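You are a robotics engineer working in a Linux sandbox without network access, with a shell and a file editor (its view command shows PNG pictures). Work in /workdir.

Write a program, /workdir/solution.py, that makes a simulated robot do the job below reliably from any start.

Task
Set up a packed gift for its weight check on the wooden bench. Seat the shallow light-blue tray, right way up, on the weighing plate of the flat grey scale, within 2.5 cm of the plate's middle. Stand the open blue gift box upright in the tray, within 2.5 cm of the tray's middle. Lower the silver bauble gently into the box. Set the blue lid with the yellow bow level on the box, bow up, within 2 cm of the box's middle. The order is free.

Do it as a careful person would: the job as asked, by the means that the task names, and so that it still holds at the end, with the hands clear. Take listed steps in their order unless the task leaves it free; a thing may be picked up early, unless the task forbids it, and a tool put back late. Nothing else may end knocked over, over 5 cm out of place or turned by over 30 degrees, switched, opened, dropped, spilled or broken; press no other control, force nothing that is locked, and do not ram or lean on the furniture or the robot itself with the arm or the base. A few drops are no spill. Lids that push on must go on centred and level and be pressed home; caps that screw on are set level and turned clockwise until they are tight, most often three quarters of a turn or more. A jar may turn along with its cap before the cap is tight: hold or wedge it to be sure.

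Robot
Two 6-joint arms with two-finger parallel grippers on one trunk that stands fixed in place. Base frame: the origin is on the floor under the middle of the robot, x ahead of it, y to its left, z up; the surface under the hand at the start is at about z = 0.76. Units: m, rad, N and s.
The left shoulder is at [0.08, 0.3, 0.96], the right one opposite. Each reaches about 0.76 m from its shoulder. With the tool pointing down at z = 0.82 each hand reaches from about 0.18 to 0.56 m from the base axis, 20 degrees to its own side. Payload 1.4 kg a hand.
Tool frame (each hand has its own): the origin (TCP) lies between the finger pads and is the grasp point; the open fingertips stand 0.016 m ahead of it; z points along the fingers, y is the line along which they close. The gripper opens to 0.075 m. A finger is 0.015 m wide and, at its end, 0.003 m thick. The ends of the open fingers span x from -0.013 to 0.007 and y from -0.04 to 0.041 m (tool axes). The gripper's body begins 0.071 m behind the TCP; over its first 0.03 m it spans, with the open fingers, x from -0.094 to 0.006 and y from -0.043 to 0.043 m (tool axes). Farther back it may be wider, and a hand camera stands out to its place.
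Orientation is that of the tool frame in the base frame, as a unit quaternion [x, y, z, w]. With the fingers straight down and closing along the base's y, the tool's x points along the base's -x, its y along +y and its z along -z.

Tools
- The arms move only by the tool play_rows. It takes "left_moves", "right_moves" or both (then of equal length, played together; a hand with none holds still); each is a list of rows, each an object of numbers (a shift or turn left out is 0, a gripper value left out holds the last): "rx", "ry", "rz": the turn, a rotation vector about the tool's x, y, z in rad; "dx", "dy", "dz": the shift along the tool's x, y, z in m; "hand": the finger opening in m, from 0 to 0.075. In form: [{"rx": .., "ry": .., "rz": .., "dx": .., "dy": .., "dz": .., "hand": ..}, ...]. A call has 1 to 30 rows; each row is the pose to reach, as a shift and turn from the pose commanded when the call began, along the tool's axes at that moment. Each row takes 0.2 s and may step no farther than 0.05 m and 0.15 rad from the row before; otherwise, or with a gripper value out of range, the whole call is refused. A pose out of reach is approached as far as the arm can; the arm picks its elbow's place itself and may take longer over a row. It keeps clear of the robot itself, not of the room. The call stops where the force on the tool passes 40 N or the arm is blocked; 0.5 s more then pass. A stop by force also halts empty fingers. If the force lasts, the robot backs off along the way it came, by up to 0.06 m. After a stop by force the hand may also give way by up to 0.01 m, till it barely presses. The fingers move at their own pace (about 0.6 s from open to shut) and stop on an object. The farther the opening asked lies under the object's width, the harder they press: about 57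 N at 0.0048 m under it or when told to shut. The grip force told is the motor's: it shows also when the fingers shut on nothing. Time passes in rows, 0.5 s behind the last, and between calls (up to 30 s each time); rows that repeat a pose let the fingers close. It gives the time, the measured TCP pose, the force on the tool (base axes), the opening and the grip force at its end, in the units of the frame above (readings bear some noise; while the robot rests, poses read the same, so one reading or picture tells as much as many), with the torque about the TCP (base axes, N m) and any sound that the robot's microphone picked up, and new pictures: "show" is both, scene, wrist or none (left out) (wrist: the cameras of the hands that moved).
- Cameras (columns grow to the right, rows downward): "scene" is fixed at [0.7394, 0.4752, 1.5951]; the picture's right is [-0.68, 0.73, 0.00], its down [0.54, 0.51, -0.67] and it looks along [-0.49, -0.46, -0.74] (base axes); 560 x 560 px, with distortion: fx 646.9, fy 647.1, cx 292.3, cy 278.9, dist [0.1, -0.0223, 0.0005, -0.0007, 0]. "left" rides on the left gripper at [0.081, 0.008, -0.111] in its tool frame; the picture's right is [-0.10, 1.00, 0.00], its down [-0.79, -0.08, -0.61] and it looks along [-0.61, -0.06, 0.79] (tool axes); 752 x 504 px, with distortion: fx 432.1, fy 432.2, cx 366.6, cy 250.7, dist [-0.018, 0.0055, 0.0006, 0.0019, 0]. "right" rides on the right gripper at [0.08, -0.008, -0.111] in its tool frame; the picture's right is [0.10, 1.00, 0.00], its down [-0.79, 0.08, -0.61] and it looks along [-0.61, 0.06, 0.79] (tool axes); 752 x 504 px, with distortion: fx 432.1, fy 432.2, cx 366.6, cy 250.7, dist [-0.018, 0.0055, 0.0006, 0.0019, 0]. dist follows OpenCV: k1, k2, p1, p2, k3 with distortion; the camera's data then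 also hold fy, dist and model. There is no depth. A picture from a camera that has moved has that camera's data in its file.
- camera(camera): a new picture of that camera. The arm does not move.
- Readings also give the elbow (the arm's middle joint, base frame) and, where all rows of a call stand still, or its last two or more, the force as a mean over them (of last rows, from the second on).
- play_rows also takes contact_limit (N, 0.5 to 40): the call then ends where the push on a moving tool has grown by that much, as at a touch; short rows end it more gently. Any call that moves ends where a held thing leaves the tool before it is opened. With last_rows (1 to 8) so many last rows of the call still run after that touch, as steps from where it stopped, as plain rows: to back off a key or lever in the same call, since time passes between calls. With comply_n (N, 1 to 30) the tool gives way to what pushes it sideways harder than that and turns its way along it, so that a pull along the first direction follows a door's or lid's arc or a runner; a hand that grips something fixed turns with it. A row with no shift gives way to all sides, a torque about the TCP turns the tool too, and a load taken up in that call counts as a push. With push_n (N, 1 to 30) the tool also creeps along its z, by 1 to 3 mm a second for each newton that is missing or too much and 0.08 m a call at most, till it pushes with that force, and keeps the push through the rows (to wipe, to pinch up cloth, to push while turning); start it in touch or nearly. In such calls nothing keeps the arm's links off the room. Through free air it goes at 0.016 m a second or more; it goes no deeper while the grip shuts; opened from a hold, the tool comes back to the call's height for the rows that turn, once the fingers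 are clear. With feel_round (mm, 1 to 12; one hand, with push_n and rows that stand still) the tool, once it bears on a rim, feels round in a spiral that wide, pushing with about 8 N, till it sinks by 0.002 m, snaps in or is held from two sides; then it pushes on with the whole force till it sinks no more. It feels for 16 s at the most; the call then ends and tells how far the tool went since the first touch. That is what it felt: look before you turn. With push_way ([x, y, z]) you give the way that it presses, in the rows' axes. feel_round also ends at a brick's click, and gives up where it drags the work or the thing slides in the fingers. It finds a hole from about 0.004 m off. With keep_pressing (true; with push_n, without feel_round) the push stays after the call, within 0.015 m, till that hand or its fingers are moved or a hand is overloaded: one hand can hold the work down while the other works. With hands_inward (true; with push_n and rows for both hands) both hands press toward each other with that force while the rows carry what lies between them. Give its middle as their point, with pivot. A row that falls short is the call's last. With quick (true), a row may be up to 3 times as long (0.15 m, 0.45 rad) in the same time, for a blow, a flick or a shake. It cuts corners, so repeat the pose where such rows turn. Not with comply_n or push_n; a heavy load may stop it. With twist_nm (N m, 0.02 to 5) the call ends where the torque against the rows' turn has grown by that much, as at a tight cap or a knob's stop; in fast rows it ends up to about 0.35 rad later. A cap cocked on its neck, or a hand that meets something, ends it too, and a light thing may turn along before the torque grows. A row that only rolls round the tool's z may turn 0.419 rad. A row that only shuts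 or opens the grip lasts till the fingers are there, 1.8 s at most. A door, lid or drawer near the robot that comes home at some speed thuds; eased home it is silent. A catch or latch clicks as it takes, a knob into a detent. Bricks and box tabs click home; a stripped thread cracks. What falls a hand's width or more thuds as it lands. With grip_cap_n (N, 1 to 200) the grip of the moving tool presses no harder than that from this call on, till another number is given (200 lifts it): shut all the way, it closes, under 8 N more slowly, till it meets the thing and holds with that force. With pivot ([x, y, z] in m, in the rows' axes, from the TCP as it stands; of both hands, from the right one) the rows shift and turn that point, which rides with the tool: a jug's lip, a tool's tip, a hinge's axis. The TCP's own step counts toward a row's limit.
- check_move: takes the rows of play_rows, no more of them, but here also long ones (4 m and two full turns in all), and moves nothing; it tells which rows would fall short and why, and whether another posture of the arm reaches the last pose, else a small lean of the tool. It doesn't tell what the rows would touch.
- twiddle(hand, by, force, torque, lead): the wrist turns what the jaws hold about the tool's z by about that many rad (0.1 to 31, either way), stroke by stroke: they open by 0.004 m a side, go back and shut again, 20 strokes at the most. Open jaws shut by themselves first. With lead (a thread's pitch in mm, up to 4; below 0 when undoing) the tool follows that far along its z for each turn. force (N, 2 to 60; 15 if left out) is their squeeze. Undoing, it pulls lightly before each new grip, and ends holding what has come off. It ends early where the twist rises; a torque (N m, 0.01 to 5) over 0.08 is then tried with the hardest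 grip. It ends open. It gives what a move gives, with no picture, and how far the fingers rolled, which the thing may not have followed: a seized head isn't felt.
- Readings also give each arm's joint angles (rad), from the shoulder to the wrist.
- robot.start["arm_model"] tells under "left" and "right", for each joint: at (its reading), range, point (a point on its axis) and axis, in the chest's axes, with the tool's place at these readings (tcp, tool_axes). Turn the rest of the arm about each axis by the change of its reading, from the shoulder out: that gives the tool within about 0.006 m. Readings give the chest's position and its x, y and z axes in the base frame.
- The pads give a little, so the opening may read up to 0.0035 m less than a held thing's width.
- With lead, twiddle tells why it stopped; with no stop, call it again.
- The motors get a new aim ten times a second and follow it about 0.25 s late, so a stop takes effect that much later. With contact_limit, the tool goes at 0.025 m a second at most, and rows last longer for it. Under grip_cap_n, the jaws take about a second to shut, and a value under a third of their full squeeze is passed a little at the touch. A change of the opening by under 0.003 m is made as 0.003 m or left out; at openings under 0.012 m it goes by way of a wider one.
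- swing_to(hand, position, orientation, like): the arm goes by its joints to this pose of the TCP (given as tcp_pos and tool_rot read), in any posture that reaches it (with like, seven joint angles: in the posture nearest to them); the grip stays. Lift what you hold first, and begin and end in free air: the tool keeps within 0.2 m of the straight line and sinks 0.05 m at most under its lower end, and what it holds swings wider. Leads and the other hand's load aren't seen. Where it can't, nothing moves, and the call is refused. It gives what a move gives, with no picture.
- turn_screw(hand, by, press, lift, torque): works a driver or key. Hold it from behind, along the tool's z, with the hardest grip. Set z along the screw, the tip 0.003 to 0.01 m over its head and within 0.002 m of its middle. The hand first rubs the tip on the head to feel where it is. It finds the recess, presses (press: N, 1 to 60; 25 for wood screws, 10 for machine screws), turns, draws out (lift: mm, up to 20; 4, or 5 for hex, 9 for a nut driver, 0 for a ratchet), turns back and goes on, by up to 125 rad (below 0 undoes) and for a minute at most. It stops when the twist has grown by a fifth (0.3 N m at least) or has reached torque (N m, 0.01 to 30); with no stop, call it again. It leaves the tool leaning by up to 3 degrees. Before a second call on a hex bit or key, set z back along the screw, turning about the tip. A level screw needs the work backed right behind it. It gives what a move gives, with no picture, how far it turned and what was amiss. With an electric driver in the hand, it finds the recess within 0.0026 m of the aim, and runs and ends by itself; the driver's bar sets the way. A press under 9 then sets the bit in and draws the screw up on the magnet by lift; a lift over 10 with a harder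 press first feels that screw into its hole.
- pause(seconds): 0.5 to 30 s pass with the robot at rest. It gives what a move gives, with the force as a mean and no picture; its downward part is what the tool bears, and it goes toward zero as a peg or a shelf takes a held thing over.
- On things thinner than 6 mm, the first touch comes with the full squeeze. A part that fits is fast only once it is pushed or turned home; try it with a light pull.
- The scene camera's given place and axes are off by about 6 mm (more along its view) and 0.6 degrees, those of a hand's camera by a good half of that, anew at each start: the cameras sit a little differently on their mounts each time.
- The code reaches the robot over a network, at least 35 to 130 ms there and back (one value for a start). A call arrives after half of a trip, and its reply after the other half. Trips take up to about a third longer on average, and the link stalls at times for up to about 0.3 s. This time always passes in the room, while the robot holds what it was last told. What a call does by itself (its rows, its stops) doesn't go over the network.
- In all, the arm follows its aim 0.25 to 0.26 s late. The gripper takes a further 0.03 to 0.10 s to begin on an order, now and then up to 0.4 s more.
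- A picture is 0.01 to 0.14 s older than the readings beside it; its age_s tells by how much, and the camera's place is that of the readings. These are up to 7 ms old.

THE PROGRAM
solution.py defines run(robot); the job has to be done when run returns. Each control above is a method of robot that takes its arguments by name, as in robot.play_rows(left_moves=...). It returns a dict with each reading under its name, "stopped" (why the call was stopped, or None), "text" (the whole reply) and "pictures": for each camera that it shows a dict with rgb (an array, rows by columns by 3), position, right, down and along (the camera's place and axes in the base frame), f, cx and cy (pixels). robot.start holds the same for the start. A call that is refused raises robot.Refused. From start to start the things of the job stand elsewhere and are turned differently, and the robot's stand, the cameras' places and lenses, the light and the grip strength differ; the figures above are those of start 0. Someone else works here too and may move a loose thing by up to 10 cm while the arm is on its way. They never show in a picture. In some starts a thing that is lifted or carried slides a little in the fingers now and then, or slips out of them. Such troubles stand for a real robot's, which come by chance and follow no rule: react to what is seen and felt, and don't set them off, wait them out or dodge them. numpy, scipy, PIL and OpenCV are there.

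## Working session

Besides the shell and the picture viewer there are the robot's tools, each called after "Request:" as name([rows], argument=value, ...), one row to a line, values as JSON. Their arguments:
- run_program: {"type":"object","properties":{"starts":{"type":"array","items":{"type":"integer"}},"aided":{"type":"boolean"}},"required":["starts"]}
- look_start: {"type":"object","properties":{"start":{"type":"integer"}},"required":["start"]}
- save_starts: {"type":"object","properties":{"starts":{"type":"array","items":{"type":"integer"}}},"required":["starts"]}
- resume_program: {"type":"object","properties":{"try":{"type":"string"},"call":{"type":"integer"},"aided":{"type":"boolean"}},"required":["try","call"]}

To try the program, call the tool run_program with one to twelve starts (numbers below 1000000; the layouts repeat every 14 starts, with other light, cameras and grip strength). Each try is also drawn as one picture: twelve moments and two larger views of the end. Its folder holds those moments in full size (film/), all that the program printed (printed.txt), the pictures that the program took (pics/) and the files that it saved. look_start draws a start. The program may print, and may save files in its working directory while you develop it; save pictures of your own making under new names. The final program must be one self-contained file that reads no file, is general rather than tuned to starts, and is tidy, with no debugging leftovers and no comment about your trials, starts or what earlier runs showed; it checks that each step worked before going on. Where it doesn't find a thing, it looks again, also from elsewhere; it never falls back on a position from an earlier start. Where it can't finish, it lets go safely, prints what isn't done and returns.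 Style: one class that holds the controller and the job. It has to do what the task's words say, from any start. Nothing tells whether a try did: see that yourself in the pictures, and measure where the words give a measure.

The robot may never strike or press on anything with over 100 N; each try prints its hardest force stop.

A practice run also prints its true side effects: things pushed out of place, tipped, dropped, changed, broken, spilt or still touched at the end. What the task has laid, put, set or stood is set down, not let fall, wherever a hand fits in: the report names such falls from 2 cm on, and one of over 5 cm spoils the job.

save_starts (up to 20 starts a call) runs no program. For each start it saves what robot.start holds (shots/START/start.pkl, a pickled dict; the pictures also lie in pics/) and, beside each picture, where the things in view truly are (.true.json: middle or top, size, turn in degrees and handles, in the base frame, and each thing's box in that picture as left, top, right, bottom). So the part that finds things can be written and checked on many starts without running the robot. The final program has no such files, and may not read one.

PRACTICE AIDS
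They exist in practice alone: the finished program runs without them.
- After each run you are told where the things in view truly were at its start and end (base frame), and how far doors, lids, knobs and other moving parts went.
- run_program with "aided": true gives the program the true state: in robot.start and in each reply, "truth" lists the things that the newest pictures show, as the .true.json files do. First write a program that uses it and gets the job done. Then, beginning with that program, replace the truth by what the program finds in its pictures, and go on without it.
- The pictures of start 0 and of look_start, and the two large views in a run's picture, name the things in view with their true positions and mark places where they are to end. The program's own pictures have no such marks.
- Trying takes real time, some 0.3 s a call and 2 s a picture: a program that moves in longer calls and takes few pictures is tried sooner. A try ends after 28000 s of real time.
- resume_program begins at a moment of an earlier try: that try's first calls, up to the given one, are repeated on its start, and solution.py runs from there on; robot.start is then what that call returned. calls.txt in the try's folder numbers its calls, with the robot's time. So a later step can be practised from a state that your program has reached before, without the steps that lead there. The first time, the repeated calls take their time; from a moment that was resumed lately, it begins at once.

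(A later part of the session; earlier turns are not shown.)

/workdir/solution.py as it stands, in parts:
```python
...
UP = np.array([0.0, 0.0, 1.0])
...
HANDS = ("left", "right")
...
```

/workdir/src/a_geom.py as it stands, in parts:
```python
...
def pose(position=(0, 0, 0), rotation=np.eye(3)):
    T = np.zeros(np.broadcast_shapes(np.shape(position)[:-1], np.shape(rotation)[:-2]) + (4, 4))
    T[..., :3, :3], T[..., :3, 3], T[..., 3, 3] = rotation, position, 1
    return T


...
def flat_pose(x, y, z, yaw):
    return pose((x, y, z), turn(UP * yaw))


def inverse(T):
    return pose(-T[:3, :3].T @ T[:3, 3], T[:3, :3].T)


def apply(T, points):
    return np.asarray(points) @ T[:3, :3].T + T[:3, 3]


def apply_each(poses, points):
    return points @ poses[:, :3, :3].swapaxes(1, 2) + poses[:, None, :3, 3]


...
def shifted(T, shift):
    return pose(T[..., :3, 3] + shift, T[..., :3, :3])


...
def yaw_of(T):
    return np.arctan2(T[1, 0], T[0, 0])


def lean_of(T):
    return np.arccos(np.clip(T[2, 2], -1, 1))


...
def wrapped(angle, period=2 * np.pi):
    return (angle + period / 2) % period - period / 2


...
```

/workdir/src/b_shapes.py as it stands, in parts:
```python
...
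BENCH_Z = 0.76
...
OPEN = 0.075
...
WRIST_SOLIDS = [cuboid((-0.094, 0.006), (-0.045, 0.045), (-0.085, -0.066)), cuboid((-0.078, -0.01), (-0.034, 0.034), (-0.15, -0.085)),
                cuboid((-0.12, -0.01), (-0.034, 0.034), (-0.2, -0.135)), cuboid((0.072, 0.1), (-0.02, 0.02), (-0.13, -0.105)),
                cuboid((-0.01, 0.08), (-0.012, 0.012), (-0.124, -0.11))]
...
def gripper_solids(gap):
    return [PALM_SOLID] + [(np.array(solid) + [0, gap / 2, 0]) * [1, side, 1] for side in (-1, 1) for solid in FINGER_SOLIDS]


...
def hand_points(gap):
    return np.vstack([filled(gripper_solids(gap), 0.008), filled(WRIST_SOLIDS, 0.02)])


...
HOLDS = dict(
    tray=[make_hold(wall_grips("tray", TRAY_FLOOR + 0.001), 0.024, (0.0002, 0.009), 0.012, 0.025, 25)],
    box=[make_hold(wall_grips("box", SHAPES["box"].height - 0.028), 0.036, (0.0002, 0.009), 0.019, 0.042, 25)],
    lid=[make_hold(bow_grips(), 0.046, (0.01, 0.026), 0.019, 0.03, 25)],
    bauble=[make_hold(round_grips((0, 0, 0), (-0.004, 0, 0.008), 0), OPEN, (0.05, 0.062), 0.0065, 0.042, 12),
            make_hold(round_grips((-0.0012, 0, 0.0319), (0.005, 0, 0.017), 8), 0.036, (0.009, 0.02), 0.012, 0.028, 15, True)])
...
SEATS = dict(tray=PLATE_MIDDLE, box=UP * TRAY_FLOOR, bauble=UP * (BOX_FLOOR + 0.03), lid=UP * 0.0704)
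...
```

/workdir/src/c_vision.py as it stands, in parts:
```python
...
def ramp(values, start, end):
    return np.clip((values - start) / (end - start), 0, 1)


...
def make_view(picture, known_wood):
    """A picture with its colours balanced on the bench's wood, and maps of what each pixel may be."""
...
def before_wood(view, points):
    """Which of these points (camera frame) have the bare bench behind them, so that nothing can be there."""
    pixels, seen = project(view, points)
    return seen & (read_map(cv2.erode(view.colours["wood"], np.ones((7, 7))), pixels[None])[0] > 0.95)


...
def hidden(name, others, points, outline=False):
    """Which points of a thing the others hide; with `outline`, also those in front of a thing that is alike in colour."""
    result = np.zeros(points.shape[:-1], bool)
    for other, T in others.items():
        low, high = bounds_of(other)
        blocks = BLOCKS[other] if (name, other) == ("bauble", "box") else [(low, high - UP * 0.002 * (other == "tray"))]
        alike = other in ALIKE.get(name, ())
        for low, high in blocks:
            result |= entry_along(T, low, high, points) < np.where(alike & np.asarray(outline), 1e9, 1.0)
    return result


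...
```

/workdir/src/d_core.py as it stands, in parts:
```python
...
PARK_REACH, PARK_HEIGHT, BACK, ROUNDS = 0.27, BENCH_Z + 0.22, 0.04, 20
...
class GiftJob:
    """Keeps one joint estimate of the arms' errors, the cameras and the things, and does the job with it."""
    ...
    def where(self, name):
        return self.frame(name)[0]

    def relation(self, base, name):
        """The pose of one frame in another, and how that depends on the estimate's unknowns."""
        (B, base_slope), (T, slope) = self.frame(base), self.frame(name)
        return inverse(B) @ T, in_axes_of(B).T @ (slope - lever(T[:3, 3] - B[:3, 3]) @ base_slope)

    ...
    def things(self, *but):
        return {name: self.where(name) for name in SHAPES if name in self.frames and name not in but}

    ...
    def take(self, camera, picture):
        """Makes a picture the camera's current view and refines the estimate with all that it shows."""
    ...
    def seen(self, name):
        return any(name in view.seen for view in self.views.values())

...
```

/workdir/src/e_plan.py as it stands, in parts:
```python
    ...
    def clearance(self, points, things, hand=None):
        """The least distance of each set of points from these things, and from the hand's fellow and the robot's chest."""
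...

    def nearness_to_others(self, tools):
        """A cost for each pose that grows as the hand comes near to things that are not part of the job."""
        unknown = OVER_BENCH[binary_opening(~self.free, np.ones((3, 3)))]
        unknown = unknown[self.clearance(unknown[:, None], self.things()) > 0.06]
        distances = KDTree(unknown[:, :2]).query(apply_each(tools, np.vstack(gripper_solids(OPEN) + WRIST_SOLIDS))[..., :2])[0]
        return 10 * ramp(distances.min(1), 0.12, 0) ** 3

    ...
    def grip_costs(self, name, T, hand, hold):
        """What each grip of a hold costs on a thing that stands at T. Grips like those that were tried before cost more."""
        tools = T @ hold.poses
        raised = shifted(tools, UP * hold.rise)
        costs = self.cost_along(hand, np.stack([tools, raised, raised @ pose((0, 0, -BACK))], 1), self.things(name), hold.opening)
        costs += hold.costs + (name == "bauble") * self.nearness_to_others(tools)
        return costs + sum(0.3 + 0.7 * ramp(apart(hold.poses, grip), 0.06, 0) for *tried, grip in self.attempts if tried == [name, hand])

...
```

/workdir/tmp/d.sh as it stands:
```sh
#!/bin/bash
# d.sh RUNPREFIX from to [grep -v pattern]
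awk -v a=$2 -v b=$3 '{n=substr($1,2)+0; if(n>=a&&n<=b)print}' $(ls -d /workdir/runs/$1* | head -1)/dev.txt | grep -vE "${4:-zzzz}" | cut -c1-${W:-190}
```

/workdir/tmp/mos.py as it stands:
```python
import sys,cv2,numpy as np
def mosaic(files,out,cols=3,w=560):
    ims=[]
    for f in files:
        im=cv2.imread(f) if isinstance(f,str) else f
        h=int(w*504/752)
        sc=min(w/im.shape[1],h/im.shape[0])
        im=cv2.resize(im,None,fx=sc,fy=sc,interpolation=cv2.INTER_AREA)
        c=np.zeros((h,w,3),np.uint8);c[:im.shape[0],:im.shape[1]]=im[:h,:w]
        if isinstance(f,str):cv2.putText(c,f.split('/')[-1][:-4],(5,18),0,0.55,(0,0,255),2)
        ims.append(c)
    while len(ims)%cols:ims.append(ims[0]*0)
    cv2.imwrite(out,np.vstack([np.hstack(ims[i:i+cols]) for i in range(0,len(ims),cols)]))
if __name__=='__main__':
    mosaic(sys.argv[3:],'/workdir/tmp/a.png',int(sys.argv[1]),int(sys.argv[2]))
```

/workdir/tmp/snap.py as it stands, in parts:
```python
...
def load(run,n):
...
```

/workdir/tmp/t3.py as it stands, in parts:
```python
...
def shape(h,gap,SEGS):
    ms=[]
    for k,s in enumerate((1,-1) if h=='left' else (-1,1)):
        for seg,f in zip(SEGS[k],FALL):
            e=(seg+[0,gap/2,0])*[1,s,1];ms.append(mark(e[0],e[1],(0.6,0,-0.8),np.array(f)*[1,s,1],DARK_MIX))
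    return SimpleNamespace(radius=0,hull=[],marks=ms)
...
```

```bash
cd /workdir; for d in runs/02[5-9]* runs/03*; do n=$(ls $d/snap* 2>/dev/null | wc -l); b=$(grep -m1 'PLAN bauble' $d/dev.txt 2>/dev/null | cut -c1-90); echo "$d $n $b"; done
cat > tmp/t51.py <<'E'
exec(open('/workdir/tmp/snap.py').read().split("if __name__")[0])
xs,ys,zs=np.arange(0.45,0.8,0.015),np.arange(-0.5,0.5,0.015),BENCH_Z+np.array([0.05,0.08,0.095,0.11,0.14])
G=np.array([[[(x,y,z) for y in ys] for x in xs] for z in zs])
for run in sys.argv[1:]:
  d=sorted(glob.glob(f'/workdir/runs/{run}*'))[0];j=None
  N=int([l for l in open(d+'/dev.txt') if 'PLAN bauble' in l][0].split()[0][1:]);free=np.zeros(G.shape[:3],bool)
  for f in sorted(glob.glob(d+'/snap[0-9][0-9][0-9].pkl')):
    n=int(f[-7:-4])
    if n>N:break
    camera,pic,state=pickle.load(open(f,'rb'));pic['rgb']=cv2.imdecode(pic['rgb'],1)
    if j is None:j=load(run,n)[0]
    j.frames,j.arms,j.spread,j.readings=pickle.loads(state)
    v=make_view(pic,j.wood[camera]);v.camera=camera+'_camera'*(camera in HANDS)
    free|=before_wood(v,apply(inverse(j.where(v.camera)),G))
  pickle.dump((G,free,state),open(f'/workdir/tmp/free_{run}.pkl','wb'));print(run,N,flush=True)
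E
OMP_NUM_THREADS=1 python3 tmp/t51.py 032_start101 032_start102 032_start103 032_start107 032_start108 032_start109 032_start111
```

```text
runs/025_start0 0 
runs/026_start0 0 
runs/027_start14 94 #92 PLAN bauble left tilt 33>33 hd -40>0 at [-8. -0.] seat [0. 0. 0.] c7.74
runs/027_start18 113 #129 PLAN bauble(cap) left tilt 61>57 hd 21>-20 at [-10.   4.] seat [8. 0. 0.] c13.06
runs/027_start25 120 #152 PLAN bauble left tilt 25>33 hd -10>1 at [-8. -0.] seat [0. 0. 0.] c4.42
runs/027_start26 111 #121 PLAN bauble left tilt 41>41 hd -10>-1 at [-8.  0.] seat [  0. -16.   0.] c5.56
runs/027_start35 116 #108 PLAN bauble left tilt 49>45 hd 0>-1 at [-8.  0.] seat [-24.   0.   0.] c8.27
runs/027_start48 145 #106 PLAN bauble left tilt 13>37 hd 71>-1 at [-8.  0.] seat [ 0. -8.  0.] c4.93
runs/028_start23 109 #112 PLAN bauble(cap) left tilt 57>57 hd 29>0 at [-13.  -0.] seat [-24.   0.   0.] c11.33
runs/028_start24 128 #98 PLAN bauble(cap) left tilt 57>57 hd 30>1 at [-13.  -0.] seat [  0. -24.   0.] c12.29
runs/028_start33 142 #109 PLAN bauble(cap) left tilt 41>49 hd 0>-10 at [-15.   3.] seat [  0. -16.   0.] c10.97
runs/028_start34 110 #93 PLAN bauble left tilt 13>37 hd 70>1 at [-8. -0.] seat [ 0. -8.  0.] c4.93
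runs/028_start39 137 #163 PLAN bauble left tilt 25>33 hd -10>0 at [-8.  0.] seat [0. 0. 0.] c4.00
runs/028_start49 112 #99 PLAN bauble left tilt 49>45 hd -20>-1 at [-8.  0.] seat [-24.   0.   0.] c8.37
runs/029_start33 213 
runs/030_start33 36 
runs/031_start33 32 
runs/032_start101 114 #129 PLAN bauble left tilt 29>49 hd -21>-0 at [-9.  0.] seat [  0. -24.   8.] c13.61
runs/032_start102 103 #92 PLAN bauble(cap) left tilt 61>57 hd 20>-20 at [-10.   4.] seat [8. 0. 0.] c13.46
runs/032_start103 103 #92 PLAN bauble(cap) left tilt 41>49 hd 0>-10 at [-15.   3.] seat [  0. -16.   0.] c10.85
runs/032_start107 102 #111 PLAN bauble left tilt 41>49 hd -20>1 at [-9. -0.] seat [-24.   0.   8.] c16.98
runs/032_start108 176 #244 PLAN bauble(cap) left tilt 57>57 hd 30>-0 at [-13.  -0.] seat [  0. -24.   0.] c11.27
runs/032_start109 151 #176 PLAN bauble left tilt 25>33 hd -0>2 at [-8. -0.] seat [0. 0. 0.] c4.31
runs/032_start111 116 #111 PLAN bauble left tilt 49>41 hd 1>-0 at [-8.  0.] seat [-16.   0.   0.] c5.26
032_start101 129
032_start102 92
032_start103 92
032_start107 111
032_start108 244
032_start109 176
032_start111 111
```

```bash
cd /workdir; OMP_NUM_THREADS=1 python3 tmp/t51.py 027_start14 027_start26 027_start35 027_start48 028_start39 028_start49 028_start34 > /dev/null
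cat > tmp/t52.py <<'E'
exec(open('/workdir/tmp/off.py').read())
hd=lambda T:np.degrees(np.arctan2(-T[0,1],T[1,1]));tl=lambda T:np.degrees(np.arccos(-T[2,2]))
def penguin(S):
    P=flat_pose(S[0,3]+0.042,S[1,3]+0.371,0.76,np.radians(-98))
    pts=[(0.072*np.cos(a),0.07*np.sin(a),z) for a in np.arange(0,6.3,0.1) for z in np.arange(0.03,0.26,0.01)]
    pts+=[(r-0.01*(w/0.03)**2,w-0.008,z) for z in np.arange(0.1,0.25,0.005) for r in [np.interp(z,[0.1,0.15,0.25],[0.121,0.112,0.07])] for w in np.linspace(-0.03,0.03,9)]
    return KDTree(apply(P,pts))
for f in sorted(glob.glob('/workdir/tmp/free_*.pkl')):
    G,free,state=pickle.load(open(f,'rb'));run=f[18:-4]
    j=GiftJob(SimpleNamespace(start=pickle.load(open('/workdir/shots/0/start.pkl','rb'))));j.frames,j.arms,j.spread,j.readings=pickle.loads(state)
    B=j.where('bauble');tree=penguin(j.where('scale'));out='%s L%d'%(run,int(run.split('start')[1])%14)
    j.nearness_to_others=lambda tools:np.zeros(len(tools))
    base=[j.grip_costs('bauble',B,'left',h) for h in HOLDS['bauble']]
    for layer,weight in ((0,10),(0,20),(2,10),(3,10)):
        out+=' |'
        for hold,c in zip(HOLDS['bauble'],base):
            tools=B@hold.poses
            u=G[layer][binary_opening(~free[layer],np.ones((3,3)))].copy();u[:,2]=0.81
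            u=u[j.clearance(u[:,None],j.things())>0.06]
            d=KDTree(u[:,:2]).query(apply_each(tools,np.vstack(gripper_solids(hold.opening)+WRIST_SOLIDS))[...,:2])[0]
            t=c+weight*ramp(d.min(1),0.12,0)**3;i=t.argmin();T=tools[i];R=shifted(T,UP*hold.rise)
            room=min(tree.query(apply(X,hand_points(hold.opening)))[0].min() for X in (T,R,R@pose((0,0,-BACK))))
            out+=' %4.0f/%2.0f c%4.1f r%3.0f'%(hd(T),tl(T),t[i],room*1000)
    print(out,flush=True)
E
OMP_NUM_THREADS=1 python3 tmp/t52.py
```

```text
027_start14 L0 |  -30/33 c 6.0 r 45   -0/53 c 9.2 r 83 |  -30/33 c 8.3 r 45   -0/53 c 9.6 r 83 |  -40/33 c 6.9 r 41   -0/45 c 9.6 r 82 |  -50/33 c 7.9 r 22   -0/61 c10.2 r 84
027_start26 L12 |   20/49 c 2.2 r 31   20/57 c 9.1 r 56 |   20/49 c 3.3 r 31   20/57 c 9.3 r 56 |   10/45 c 4.4 r 26   20/41 c11.2 r 53 |   20/41 c 4.7 r 30   20/41 c11.2 r 53
027_start35 L7 |    0/49 c 4.5 r 59    0/53 c 9.5 r 74 |    0/49 c 5.9 r 59   10/53 c10.0 r 85 |    0/49 c 7.6 r 59    0/53 c11.5 r 74 |    0/49 c 7.6 r 59    0/53 c11.5 r 74
027_start48 L6 |   71/13 c 0.8 r 71  -19/17 c 8.3 r102 |   71/17 c 0.9 r 78  -19/17 c 8.3 r102 |   71/17 c 0.9 r 78  -19/17 c 8.3 r102 |   71/17 c 1.1 r 78  -19/17 c 8.3 r102
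028_start34 L6 |  -60/21 c 0.9 r 70  -20/17 c 8.3 r102 |   70/17 c 1.0 r 79  -20/17 c 8.3 r102 |   70/17 c 1.2 r 79  -20/17 c 8.3 r102 |   70/17 c 1.2 r 79  -20/17 c 8.3 r102
028_start39 L11 |  -10/25 c 0.7 r 30  -10/29 c 8.6 r 50 |  -10/25 c 0.9 r 30  -10/29 c 8.6 r 50 |    0/49 c 4.7 r 36   20/53 c10.5 r 73 |    0/49 c 4.7 r 36   20/53 c10.5 r 73
028_start49 L7 |  -20/53 c 4.0 r 32    0/53 c 9.2 r 73 |    0/49 c 5.3 r 58   10/53 c 9.4 r 84 |    0/49 c 8.8 r 58   10/53 c11.6 r 84 |    0/49 c 8.8 r 58   10/53 c11.6 r 84
032_start101 L3 |   -1/37 c 3.1 r  2   29/61 c 9.5 r 40 |   29/49 c 5.4 r  7   29/61 c 9.9 r 40 |   29/37 c 7.8 r  2   39/57 c14.2 r 40 |   39/41 c 6.6 r  3   -1/37 c13.4 r 21
032_start102 L4 |    0/49 c 4.0 r  7   20/61 c 9.8 r 48 |    0/49 c 6.6 r  7   20/61 c10.5 r 48 |   10/53 c 7.4 r 17   20/61 c11.5 r 48 |   10/53 c 7.4 r 17   20/61 c11.5 r 48
032_start103 L5 |    0/37 c 2.9 r 42    0/41 c 9.7 r 66 |    0/37 c 5.0 r 42   10/61 c10.5 r 77 |    0/45 c 4.6 r 42   10/61 c10.5 r 77 |    0/45 c 4.6 r 42   10/61 c10.5 r 77
032_start107 L9 |   20/49 c 4.9 r 27   20/61 c 9.9 r 57 |   20/53 c 8.1 r 28   20/61 c10.8 r 57 |   20/45 c 7.0 r 26   20/53 c12.0 r 55 |   20/45 c 7.0 r 26   20/53 c12.0 r 55
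032_start108 L10 |   -0/49 c 3.1 r  1   20/61 c 9.6 r 37 |   -0/49 c 5.4 r  1   30/57 c10.1 r 42 |   -0/49 c 3.1 r  1   20/61 c 9.6 r 37 |   20/45 c 5.1 r 10   30/57 c11.3 r 42
032_start109 L11 |   -0/25 c 0.8 r 35   -0/29 c 8.6 r 55 |   -0/25 c 1.2 r 35   -0/29 c 8.7 r 55 |  -10/33 c 2.0 r 30   -0/29 c 9.4 r 55 |   10/25 c 3.5 r 42   -0/29 c10.3 r 55
032_start111 L13 |    1/49 c 2.7 r 29   11/57 c 9.6 r 54 |   11/49 c 4.4 r 39   11/61 c10.2 r 54 |   11/49 c 5.1 r 39   11/53 c11.5 r 54 |   11/49 c 5.1 r 39   11/53 c11.5 r 54
```

```bash
cd /workdir; python3 - <<'E'
p='src/e_plan.py';s=open(p).read()
s=s.replace("""    def nearness_to_others(self, tools):""","""    def nearness_to_others(self, tools, gap):""")
s=s.replace("""        distances = KDTree(unknown[:, :2]).query(apply_each(tools, np.vstack(gripper_solids(OPEN) + WRIST_SOLIDS))[..., :2])[0]
        return 10 * ramp""","""        distances = KDTree(unknown[:, :2]).query(apply_each(tools, np.vstack(gripper_solids(gap) + WRIST_SOLIDS))[..., :2])[0]
        return 20 * ramp""")
s=s.replace("self.nearness_to_others(tools)","self.nearness_to_others(tools, hold.opening)")
open(p,'w').write(s)
E
W=200 tmp/d.sh 032_start109 104 172
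```

```text
#104 glide right 43 to [ 619. -263.  848.] top 892 err [-1.3  0.4 -1.7 -0.1  0.3 -0.1] F [-0.2, -0.8, 1.1] gap 0.036
#106 settle 3 calls miss 0.9 [ 0.8 -0.2  1.3  0.1 -0.2  0.1]
#107 look scene pic 56  lid:57/0/0.97/0.98/s1 tray:50/0/0.71/0.99/s3 box:62/0/0.88/0.87/s1 scale:49/0/0.98/0.66/s0 bauble:24/0/0.67/0.97/s1
#108 look right pic 57  box:94/0/0.83/0.96/s2
#109 fingers right 0.0 {'grip_cap_n': 25} -> 0.0026 26.9 
#110 glide right 20 to [ 619. -263.  867.] top 867 err [-1.9  0.  -4.  -0.   0.5  0. ] F [0.5, -0.2, -3.0] gap 0.0026
#111 look scene pic 58  lid:56/0/0.95/0.98/s1 tray:52/0/0.74/0.99/s2 box:60/0/0.87/0.86/s0 scale:49/0/0.98/0.66/s0 bauble:24/0/0.67/0.97/s1
#112 look right pic 59  box:85/0/0.88/0.96/s1
#112    in hand [-0.3 -0.5 -0.7  0.5 -0.1  0.1]
#112 WAY tilt 29 hd 1 seat [-3.  2.  0.] c0.04
#113 glide right 203 to [534. -85. 902.] top 909 err [-3.3 -1.6 -3.7 -0.6  0.8  0.6] F [-1.5, -1.2, -0.1] gap 0.0026
#114 look scene pic 60  (lid:13/0/0.73/0.64) tray:37/0/0.84/0.94/s0 box:38/0/0.86/0.97/s9 scale:36/0/0.95/0.91/s1 bauble:22/0/0.61/0.97/s2
#115 look right pic 61  tray:26/0/1.00/0.40/s0 box:86/0/0.99/0.96/s5
#116 glide left 249 to [398.  84. 894.] top 983 err [ 0.   1.5 -2.7  0.2  0.7  0.5] F [-3.7, 0.8, 1.0] gap 0.075
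#117 look scene pic 62  (lid:13/0/0.75/0.64) tray:49/0/0.94/0.94/s0 box:35/0/0.83/0.95/s1 (scale:18/0/0.95/0.91) bauble:22/0/0.61/0.97/s3
#118 look left pic 63  lid:41/0/0.90/0.85/s10 tray:86/0/1.00/0.97/s18 box:113/3/0.94/0.95/s2 scale:108/0/0.81/0.82/s15 bauble:74/1/0.93/0.53/s6
#118    in hand [-0.5 -0.2 -0.2  0.1 -0.2  0.2]
#118    rel box [-18.1  -0.6  25.8] yaw 0.3 lean 5.7 doubt 0.6
#120 settle 2 calls miss 0.7 [ 0.8  0.3 -1.1 -0.3 -1.1 -0. ]
#121 look scene pic 64  (lid:11/0/0.65/0.73) tray:30/0/0.97/0.95/s1 box:51/0/0.96/0.98/s1 scale:30/0/1.00/0.91/s1 bauble:23/0/0.64/0.97/s2
#122 look left pic 65  lid:39/1/0.89/0.94/s6 tray:76/1/0.97/0.97/s8 box:110/0/0.98/0.98/s3 scale:108/0/0.82/0.77/s19 bauble:73/1/0.91/0.52/s2
#122    in hand [-0.7 -0.2  0.3  0.1 -0.3  0.2]
#123 glide right 23 to [532. -85. 879.] top 902 err [-1.   0.5 -0.  -0.1  0.3  0.2] F [0.5, -0.3, 1.3] gap 0.0026
#124 settle 2 calls miss 0.8 [-0.3  0.9  0.1  0.1  0.   0.4]
#125 look scene pic 66  (lid:17/0/0.83/0.51) tray:22/0/0.79/0.93/s1 box:40/0/0.93/0.97/s1 scale:33/0/0.97/0.91/s1 bauble:23/0/0.64/0.97/s3
#126 look left pic 67  lid:35/0/0.89/0.94/s5 tray:79/0/0.99/0.88/s5 box:106/0/0.97/0.98/s0 scale:92/0/0.74/0.82/s13 bauble:75/0/0.94/0.46/s2
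#126    in hand [-0.6  0.1  0.5 -0.  -0.2  0.1]
#127 glide right 11 to [521. -85. 878.] top 878 err [ 0.1  0.3  0.6 -0.  -0.  -0.5] F [6.2, 1.8, -1.2] gap 0.0026
#128 glide right 6 to [522. -85. 872.] top 878 err [ 1.6  1.2  1.9  0.2 -0.5 -0.1] F [-3.4, -1.9, 1.0] gap 0.0026
#129 glide right 17 to [533. -85. 868.] top 874 err [ 0.2  1.   0.8 -0.1 -0.4  0.1] F [-5.9, -1.8, -1.5] gap 0.0026
#130 look scene pic 68  (lid:12/0/0.75/0.70) tray:20/0/0.87/0.46/s12 box:43/0/0.93/0.98/s2 scale:31/0/1.00/0.91/s1 bauble:23/0/0.64/0.97/s2
#131 look left pic 69  lid:36/1/0.89/0.94/s6 (box:94/17/0.72/0.94) scale:93/0/0.76/0.80/s4 bauble:76/0/0.95/0.47/s2
#131    in hand [-1.9 -0.4 -0.7 -0.1 -0.4 -0. ]
#131 FIT_IN box False
#132 settle 1 calls miss 0.9 [-0.7 -0.6 -2.2  0.8  0.1 -0.1]
#133 look scene pic 70  (lid:13/0/0.75/0.45) (tray:15/1/0.88/0.42) box:51/0/0.96/0.96/s1 (scale:19/0/1.00/0.32) bauble:23/0/0.64/0.97/s2
#134 look left pic 71  lid:36/1/0.89/0.94/s6 (tray:14/2/0.48/0.98) box:109/2/0.95/0.98/s3 scale:94/0/0.76/0.74/s4 bauble:73/1/0.91/0.49/s3
#134    in hand [-1.2 -0.9  1.3 -0.1 -0.3  0.1]
#135 glide right 25 to [549. -87. 880.] top 904 err [-0.2  1.4  1.   0.1  0.2 -0.1] F [-1.2, 1.2, 1.5] gap 0.0026
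#136 settle 2 calls miss 1.0 [-0.9 -0.7 -0.7  0.2  0.2 -0.1]
#137 look scene pic 72  (lid:13/0/0.74/0.55) tray:28/2/0.76/0.91/s13 box:48/0/0.96/0.97/s3 scale:24/0/1.00/0.40/s3 bauble:23/0/0.64/0.97/s2
#138 look left pic 73  lid:36/1/0.90/0.93/s6 (tray:11/3/0.52/0.95) box:106/1/0.95/0.98/s1 scale:91/0/0.74/0.77/s4 bauble:71/1/0.89/0.48/s2
#138    in hand [-1.5 -0.9  1.  -0.2 -0.2  0. ]
#141 settle 3 calls miss 0.9 [ 0.8  0.2  0.4  0.9 -0.7  0.1]
#142 look scene pic 74  (lid:12/0/0.72/0.57) (tray:16/0/1.00/0.91) box:45/0/0.94/0.96/s1 scale:21/0/1.00/0.34/s0 bauble:22/0/0.61/0.97/s2
#143 look left pic 75  lid:37/1/0.91/0.93/s6 (tray:9/3/0.47/0.95) box:104/1/0.96/0.98/s1 scale:95/0/0.77/0.79/s4 bauble:75/0/0.94/0.47/s3
#143    in hand [-1.1 -0.8  1.1 -0.2 -0.2  0.1]
#144 glide right 12 to [535. -88. 878.] top 879 err [-1.   0.9  0.4  0.2  0.2  0.2] F [4.9, 2.2, 0.0] gap 0.0026
#145 glide right 6 to [536. -88. 873.] top 879 err [ 1.9 -1.2  2.3  0.  -0.5 -0.2] F [-3.8, -1.8, -0.3] gap 0.0026
#146 glide right 17 to [547. -87. 868.] top 875 err [ 4.5  1.7  7.   0.6 -1.5 -0.1] F [-5.9, -3.0, 0.0] gap 0.0026
#147 look scene pic 76  (lid:13/0/0.76/0.94) (tray:12/0/1.00/0.80) box:45/0/0.94/0.98/s1 scale:26/0/1.00/0.30/s3 bauble:22/0/0.61/0.97/s2
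#148 look left pic 77  lid:37/0/0.93/0.93/s5 (tray:19/0/1.00/0.95) box:99/0/0.96/0.98/s2 scale:99/0/0.80/0.69/s2 bauble:73/1/0.91/0.46/s4
#148    in hand [-1.6 -0.9  0.2 -0.1 -0.2  0. ]
#148 FIT_IN box False
#149 glide right 29 to [547. -88. 903.] top 903 err [-0.5 -0.9 -0.8 -0.   0.1 -0. ] F [0.8, 0.2, -2.8] gap 0.0026
#149 settle 1 calls miss 0.6 [ 0.6  1.   0.8  0.  -0.1  0. ]
#150 look scene pic 78  (lid:14/0/0.72/0.61) (tray:17/0/1.00/0.93) box:50/0/0.96/0.97/s3 scale:20/0/0.91/0.33/s1 bauble:23/0/0.64/0.97/s2
#151 look left pic 79  lid:37/0/0.93/0.93/s6 tray:28/0/1.00/0.97/s3 box:104/2/0.97/0.98/s3 scale:95/0/0.77/0.77/s3 bauble:74/1/0.93/0.50/s4
#151    in hand [ 0.3 -0.7  1.3 -0.1 -0.1  0.2]
#153 settle 2 calls miss 0.7 [ 1.1  0.7 -0.4  0.2 -0.9  0. ]
#154 look scene pic 80  (lid:14/0/0.72/0.58) (tray:16/0/0.94/0.95) box:51/0/0.96/0.96/s1 scale:23/0/1.00/0.62/s1 bauble:23/0/0.64/0.97/s2
#155 look left pic 81  lid:38/0/0.94/0.93/s7 tray:27/1/0.96/0.97/s1 box:109/2/0.97/0.98/s2 scale:98/0/0.81/0.78/s3 bauble:73/1/0.91/0.51/s5
#155    in hand [ 0.3 -0.5  0.8 -0.1 -0.2  0.2]
#156 glide right 25 to [539. -86. 879.] top 903 err [-1.1 -0.4 -3.4 -0.2  0.3  0. ] F [-0.6, -0.8, 0.2] gap 0.0026
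#157 settle 2 calls miss 0.8 [ 0.8  0.5 -0.6  0.1  0.  -0.1]
#158 look scene pic 82  (lid:17/0/0.88/0.67) (tray:17/0/1.00/0.93) box:46/0/0.94/0.97/s1 scale:21/0/0.95/0.89/s1 bauble:23/0/0.64/0.97/s2
#159 look left pic 83  lid:38/0/0.94/0.93/s7 (tray:17/0/1.00/0.91) box:107/0/0.97/0.99/s2 scale:98/0/0.81/0.80/s3 bauble:72/1/0.90/0.47/s5
#159    in hand [ 0.5 -0.4  1.2 -0.2 -0.2  0.2]
#160 glide right 10 to [528. -86. 878.] top 879 err [ 0.2  0.3  1.7  0.  -0.1  0.1] F [5.7, 2.0, -0.8] gap 0.0026
#161 glide right 7 to [529. -86. 873.] top 880 err [ 1.6  0.4  2.6  0.3 -0.6  0.2] F [-4.9, -2.7, 0.0] gap 0.0026
#162 glide right 17 to [540. -86. 868.] top 875 err [ 1.1  1.4  2.8  0.4 -0.6 -0. ] F [-3.9, -1.7, -0.5] gap 0.0026
#163 look scene pic 84  (lid:11/0/0.73/0.70) (tray:11/0/0.92/0.80) box:44/0/0.94/0.97/s2 (scale:19/0/1.00/0.91) bauble:22/0/0.61/0.97/s2
#164 look left pic 85  lid:37/0/0.93/0.93/s7 (tray:17/0/1.00/0.93) box:105/2/0.97/0.98/s1 scale:92/0/0.75/0.79/s8 bauble:74/0/0.93/0.49/s6
#164    in hand [-1.4 -1.1  0.3 -0.1 -0.3  0. ]
#164    rel box [1.4 1.7 3.1] yaw 0.2 lean 0.8 doubt 5.1
#164 FIT_IN box True
#165 glide right 6 to [542. -88. 866.] top 871 err [ 0.7  1.7  3.1  0.2 -0.1  0.1] F [-5.3, -2.3, -0.6] gap 0.0026
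#166 glide right 6 to [542. -88. 864.] top 870 err [ 2.5  0.9  3.2  0.1 -0.6  0.2] F [2.3, 0.3, 2.4] gap 0.0026
#167 fingers right 0.0216 {} -> 0.0216 0.0 
#168 glide right 41 to [545. -87. 908.] top 908 err [ 2.9  2.1  6.6  0.5 -1.1  0.2] F [0.0, 0.2, -1.8] gap 0.0216
#169 look scene pic 86  (lid:14/0/0.82/0.53) (tray:14/0/1.00/0.93) box:44/0/0.94/0.98/s1 scale:22/0/1.00/0.51/s2 bauble:23/0/0.64/0.97/s2
#170 look left pic 87  lid:38/0/0.94/0.93/s6 (tray:18/0/1.00/0.93) box:105/2/0.94/0.98/s2 scale:101/0/0.83/0.73/s4 bauble:74/1/0.93/0.48/s5
#170 SURVEY
#171 glide left 251 to [270. 270. 980.] top 980 err [ 0.3 -0.6 -0.9 -0.3 -0.4  0. ] F [-2.8, 0.6, -1.5] gap 0.075
```

```bash
cd /workdir; OMP_NUM_THREADS=1 python3 tmp/snap.py 032_start109 126 131 138 148 tray box
```

```text
126 left  tray:79/0/0.99/0.16/0.88 box:106/0/0.97/0.57/0.98
131 left  (box:94/17/0.72/0.39/0.94)
138 left  (tray:11/3/0.52/0.26/0.95) box:106/1/0.95/0.56/0.98
148 left  (tray:19/0/1.00/0.26/0.95) box:99/0/0.96/0.51/0.98
```

View /workdir/tmp/a.png

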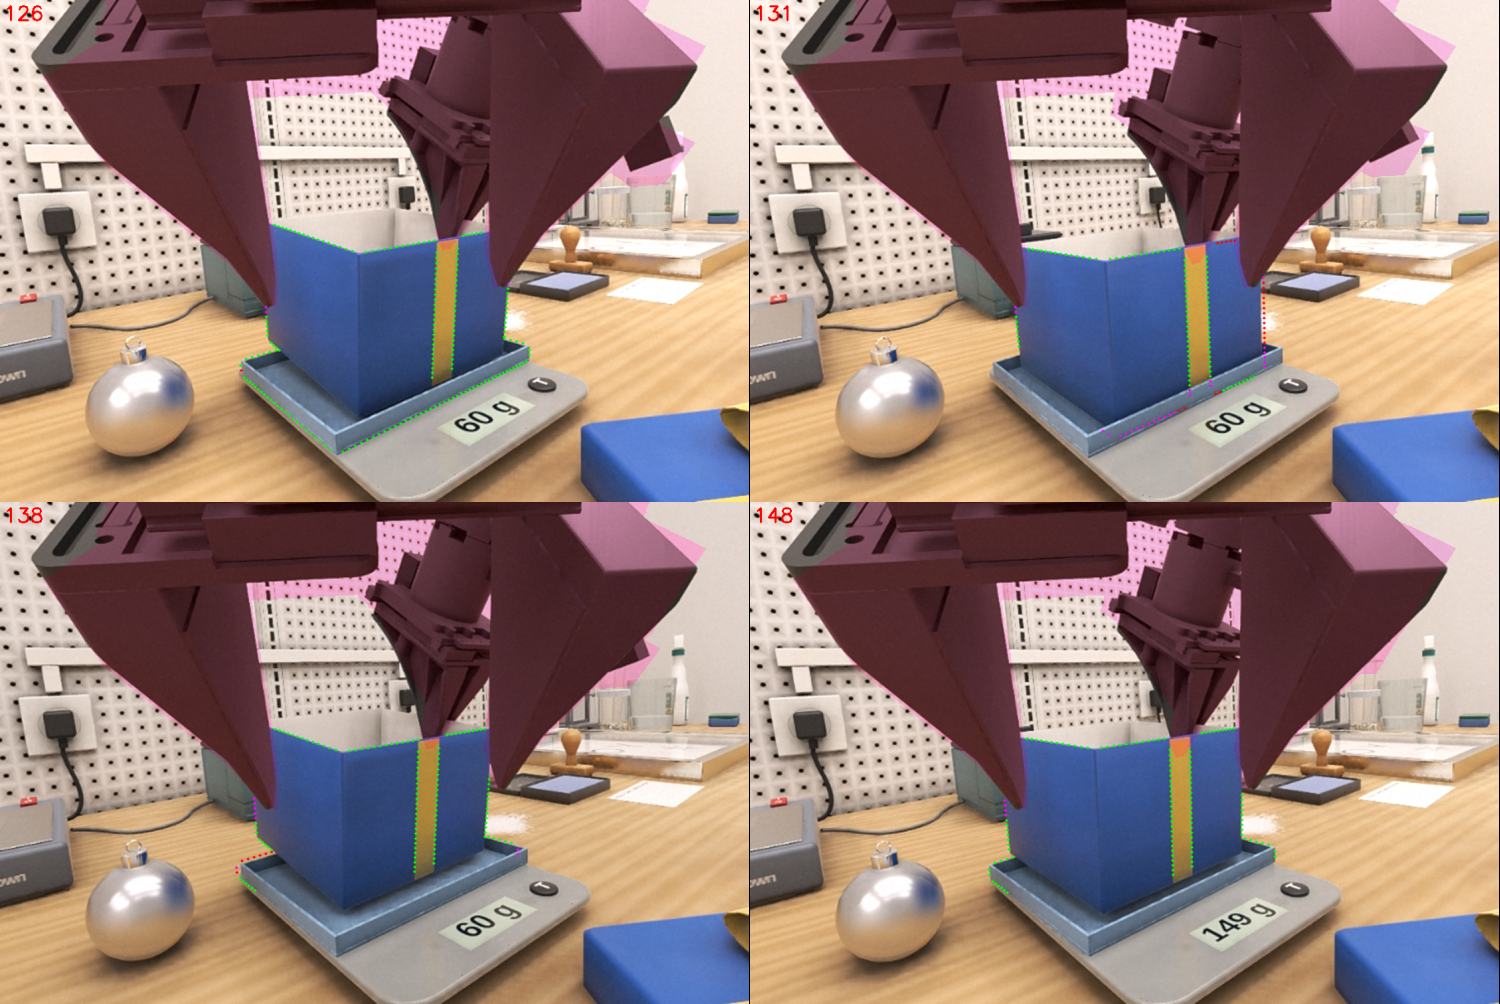

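```bash
cd /workdir; cat > tmp/t53.py <<'E'
exec(open('/workdir/tmp/snap.py').read().split("if __name__")[0])
for n in map(int,sys.argv[2:]):
    j,c,pic=load(sys.argv[1],n);r=lambda:mmd(j.relation('scale','tray')[0]);mmd=lambda T:np.r_[(T[:3,3]-SEATS['tray'])*1000,np.degrees([wrapped(yaw_of(T),np.pi),lean_of(T)])]
    a=r();j.take(c,pic);f=j.views[c].seen.get('tray');print(n,c,a,'->',r(),f and (f.count,f.against,round(f.share,2),round(f.hue,2)))
E
OMP_NUM_THREADS=1 python3 tmp/t53.py 032_start109 125 126 130 131 133 134 137 138 142 143 147 148
sed -i 's/\[(low, high - UP \* 0.002 \* (other == "tray"))\]/[(low, high - UP * 0.002)]/' src/c_vision.py; grep -n "high - UP" src/c_vision.py
OMP_NUM_THREADS=1 python3 tmp/t53.py 032_start109 125 126 130 131 133 134 137 138 142 143 147 148;  OMP_NUM_THREADS=1 python3 tmp/snap.py 032_start109 125 130 131 138 tray
```

```text
125 scene [ 0.03 -4.43 -0.16  0.05  0.13] -> [ 0.04 -4.42 -0.17  0.06  0.13] (22, 0, np.float64(0.79), np.float64(0.93))
126 left [ 0.04 -4.42 -0.17  0.06  0.13] -> [-0.02 -4.41 -0.25  0.05  0.21] (79, 0, np.float64(0.99), np.float64(0.88))
130 scene [-0.02 -4.41 -0.12  0.05  0.06] -> [ 0.54 12.03 -0.16  0.56  0.06] (20, 0, np.float64(0.87), np.float64(0.46))
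131 left [ 0.54 12.03 -0.16  0.56  0.06] -> [ 0.54 12.03 -0.15  0.57  0.06] None
133 scene [ 0.54 12.03 -0.15  0.57  0.06] -> [ 0.54 12.03 -0.15  0.57  0.06] None
134 left [ 0.54 12.03 -0.15  0.57  0.06] -> [ 0.54 12.03 -0.13  0.57  0.06] None
137 scene [ 0.54 12.03 -0.13  0.57  0.06] -> [ 0.83  7.42 -0.13  1.87  0.05] (28, 2, np.float64(0.76), np.float64(0.91))
138 left [ 0.83  7.42 -0.13  1.87  0.05] -> [ 0.83  7.43 -0.12  1.87  0.05] None
142 scene [ 0.83  7.43 -0.12  1.87  0.05] -> [ 0.82  7.42 -0.12  1.87  0.05] None
143 left [ 0.82  7.42 -0.12  1.87  0.05] -> [ 0.82  7.43 -0.11  1.87  0.05] None
147 scene [ 0.83  7.44 -0.04  1.87  0.01] -> [ 0.83  7.43 -0.04  1.87  0.01] None
148 left [ 0.83  7.43 -0.04  1.87  0.01] -> [ 0.83  7.43 -0.04  1.87  0.01] None
97:        blocks = BLOCKS[other] if (name, other) == ("bauble", "box") else [(low, high - UP * 0.002)]
125 scene [ 0.03 -4.43 -0.16  0.05  0.13] -> [ 0.04 -4.42 -0.17  0.06  0.13] (37, 0, np.float64(0.71), np.float64(0.93))
126 left [ 0.04 -4.42 -0.17  0.06  0.13] -> [-0.02 -4.41 -0.25  0.05  0.21] (79, 0, np.float64(0.99), np.float64(0.88))
130 scene [-0.02 -4.41 -0.12  0.05  0.06] -> [ 0.4  -6.21 -0.11 -0.01  0.06] (39, 0, np.float64(0.91), np.float64(0.91))
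131 left [ 0.54 12.03 -0.16  0.56  0.06] -> [ 0.54 12.03 -0.15  0.57  0.06] None
133 scene [ 0.54 12.03 -0.15  0.57  0.06] -> [ 0.54 12.03 -0.15  0.57  0.06] None
134 left [ 0.54 12.03 -0.15  0.57  0.06] -> [ 1.53  1.73 -2.41  0.2   0.49] (37, 1, np.float64(0.92), np.float64(0.98))
137 scene [ 0.54 12.03 -0.13  0.57  0.06] -> [ 0.89  7.24 -0.13  1.8   0.05] (33, 2, np.float64(0.8), np.float64(0.92))
138 left [ 0.83  7.42 -0.13  1.87  0.05] -> [ 0.83  7.43 -0.12  1.87  0.05] None
142 scene [ 0.83  7.43 -0.12  1.87  0.05] -> [ 0.82  7.42 -0.12  1.87  0.05] None
143 left [ 0.82  7.42 -0.12  1.87  0.05] -> [ 0.82  7.43 -0.11  1.87  0.05] None
147 scene [ 0.83  7.44 -0.04  1.87  0.01] -> [ 0.77  2.72 -0.03  2.02  0.02] (34, 1, np.float64(0.87), np.float64(0.91))
148 left [ 0.83  7.43 -0.04  1.87  0.01] -> [ 0.48  0.71 -0.15  1.33  0.13] (78, 0, np.float64(1.0), np.float64(0.95))
125 scene  tray:37/0/0.71/0.25/0.93
130 scene  tray:39/0/0.91/0.21/0.91
131 left  (tray:20/12/0.57/0.12/0.77)
138 left  (tray:6/3/0.38/0.22/0.95)
```

View /workdir/tmp/a.png

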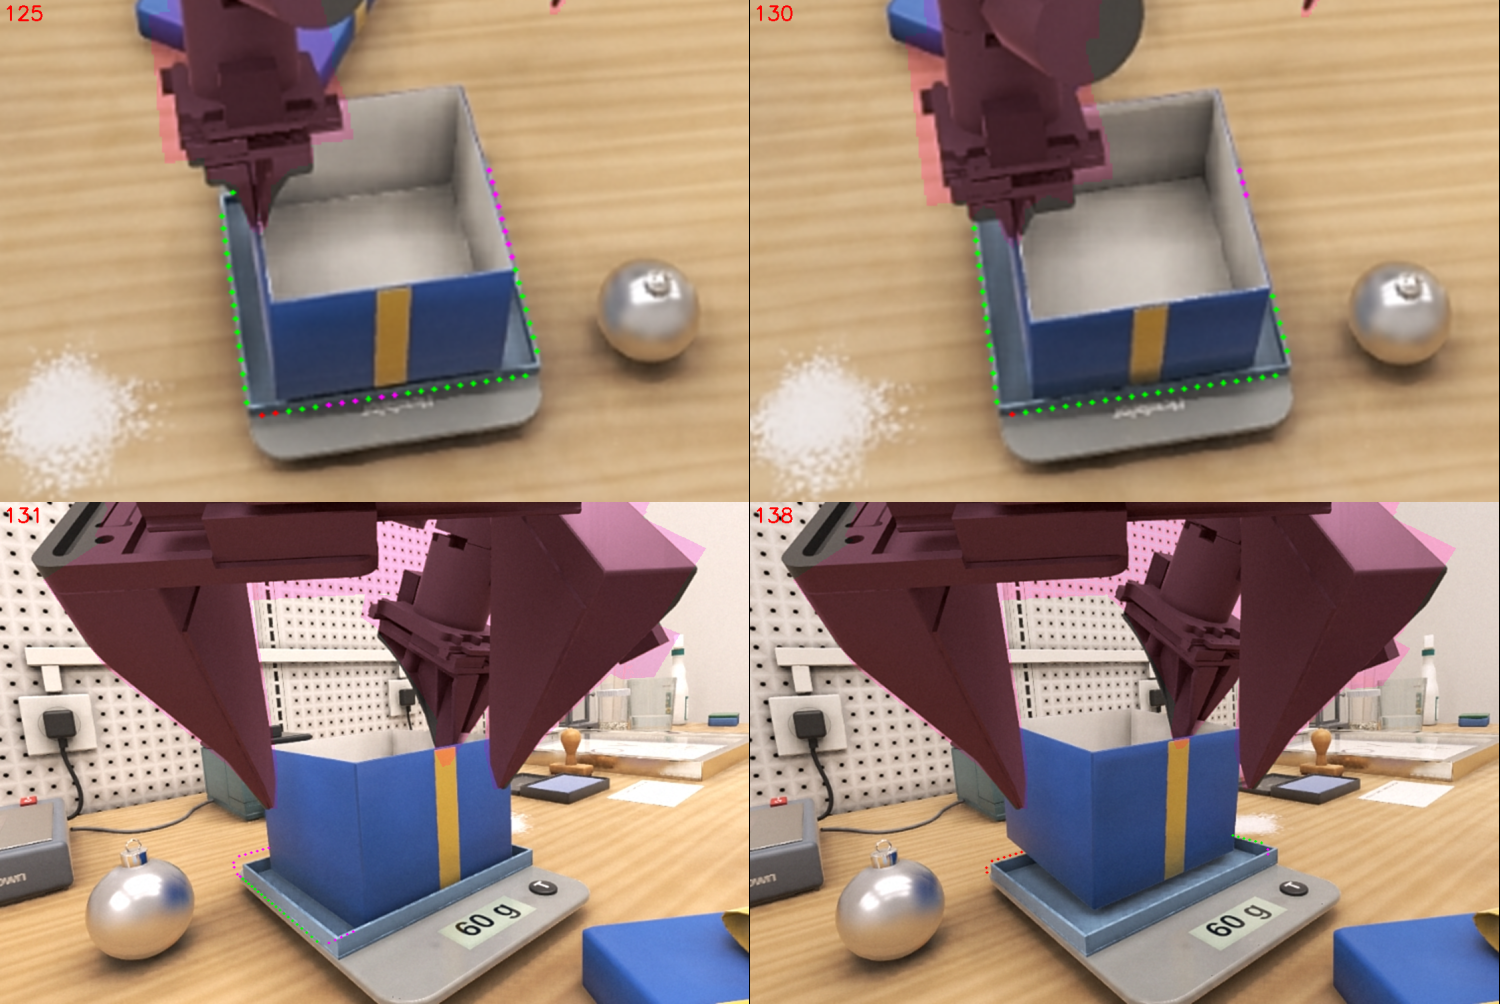

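```bash
cd /workdir; cat tmp/t41.py; cat tmp/t40.py | head -30
```

```text
# regression: old (logged) against new fits
exec(open('/workdir/tmp/snap.py').read().split("if __name__")[0])
import re
tot={}
for run in sys.argv[1:]:
    d=sorted(glob.glob(f'/workdir/runs/{run}*'))[0]
    for l in open(d+'/dev.txt'):
        m=re.match(r'#(\d+) look (\w+)',l)
        if not(m and int(m[1])):continue
        n=int(m[1])
        if m[2]=='scene' and n%3:continue
        j,c,p=load(run,n);j.take(c,p);v=j.views[c]
        old={a:(int(b),int(g),float(s),int(u)) for a,b,g,s,u in re.findall(r' (\w+):(\d+)/(\d+)/([\d.]+)/[-\d.]+/s(\d+)',l)}
        for name in ('tray','box','lid'):
            f=v.seen.get(name);new=f and (f.count,f.against,round(f.share,2),round(f.surprise));o=old.get(name)
            t=tot.setdefault(name,np.zeros(4));t+=[bool(o),bool(new),o[0] if o and new else 0,new[0] if o and new else 0]
            if bool(o)!=bool(new) or o and (abs(o[3]-new[3])>8 or abs(o[0]-new[0])>0.2*o[0]+3):
                g=f or j.best_fit(v,name)
                print(run,n,c,name,'old',o,'new',new or g and '(%d/%d/%.2f/%.2f)'%(g.count,g.against,g.share,g.hue),flush=True)
print(tot)
import sys;a=sys.argv;sys.argv=a[:1]
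exec(open('/workdir/tmp/snap.py').read().split("if __name__")[0])
run,name=a[1],a[2];ims=[]
for n in map(int,a[3:]):
    j,camera,pic=load(run,n);tr=j.track;j.track=lambda *a:None;j.take(camera,pic);v=j.views[camera]
    ft=fit_thing
    def spy(view,nm,start,guess,spread,others,reach=10):
        f=ft(view,nm,start,guess,spread,others,reach)
        if f is not None:print(n,nm,'reach %.0f'%reach,'start',difference(start,guess)*1000,'fit',difference(f.pose,guess)*1000,f.count,f.against,'%.2f %.2f %.2f'%(f.share,f.match,f.hue),'merit %.0f'%merit_of(f),'sd',np.sqrt(np.diag(spread))*1000)
        return f
    fit_thing=spy;j.best_fit(v,name);fit_thing=ft
    im=cv2.resize(v.rgb[:,:,::-1],None,fx=1.5,fy=1.5)
    for m in j.things():
        G=j.relation(v.camera,m)[0];e=edge_points(v,SHAPES[m],G)
        if e:
            for t in project(v,apply(G,e[0]))[0]:cv2.circle(im,tuple(((t+0.5)*1.5*16-8).astype(int)),24,(0,0,255),-1,cv2.LINE_AA,4)
    ims.append(np.ascontiguousarray(im[::-1,::-1]))
mosaic(ims,'/workdir/tmp/a.png',2,750)
```

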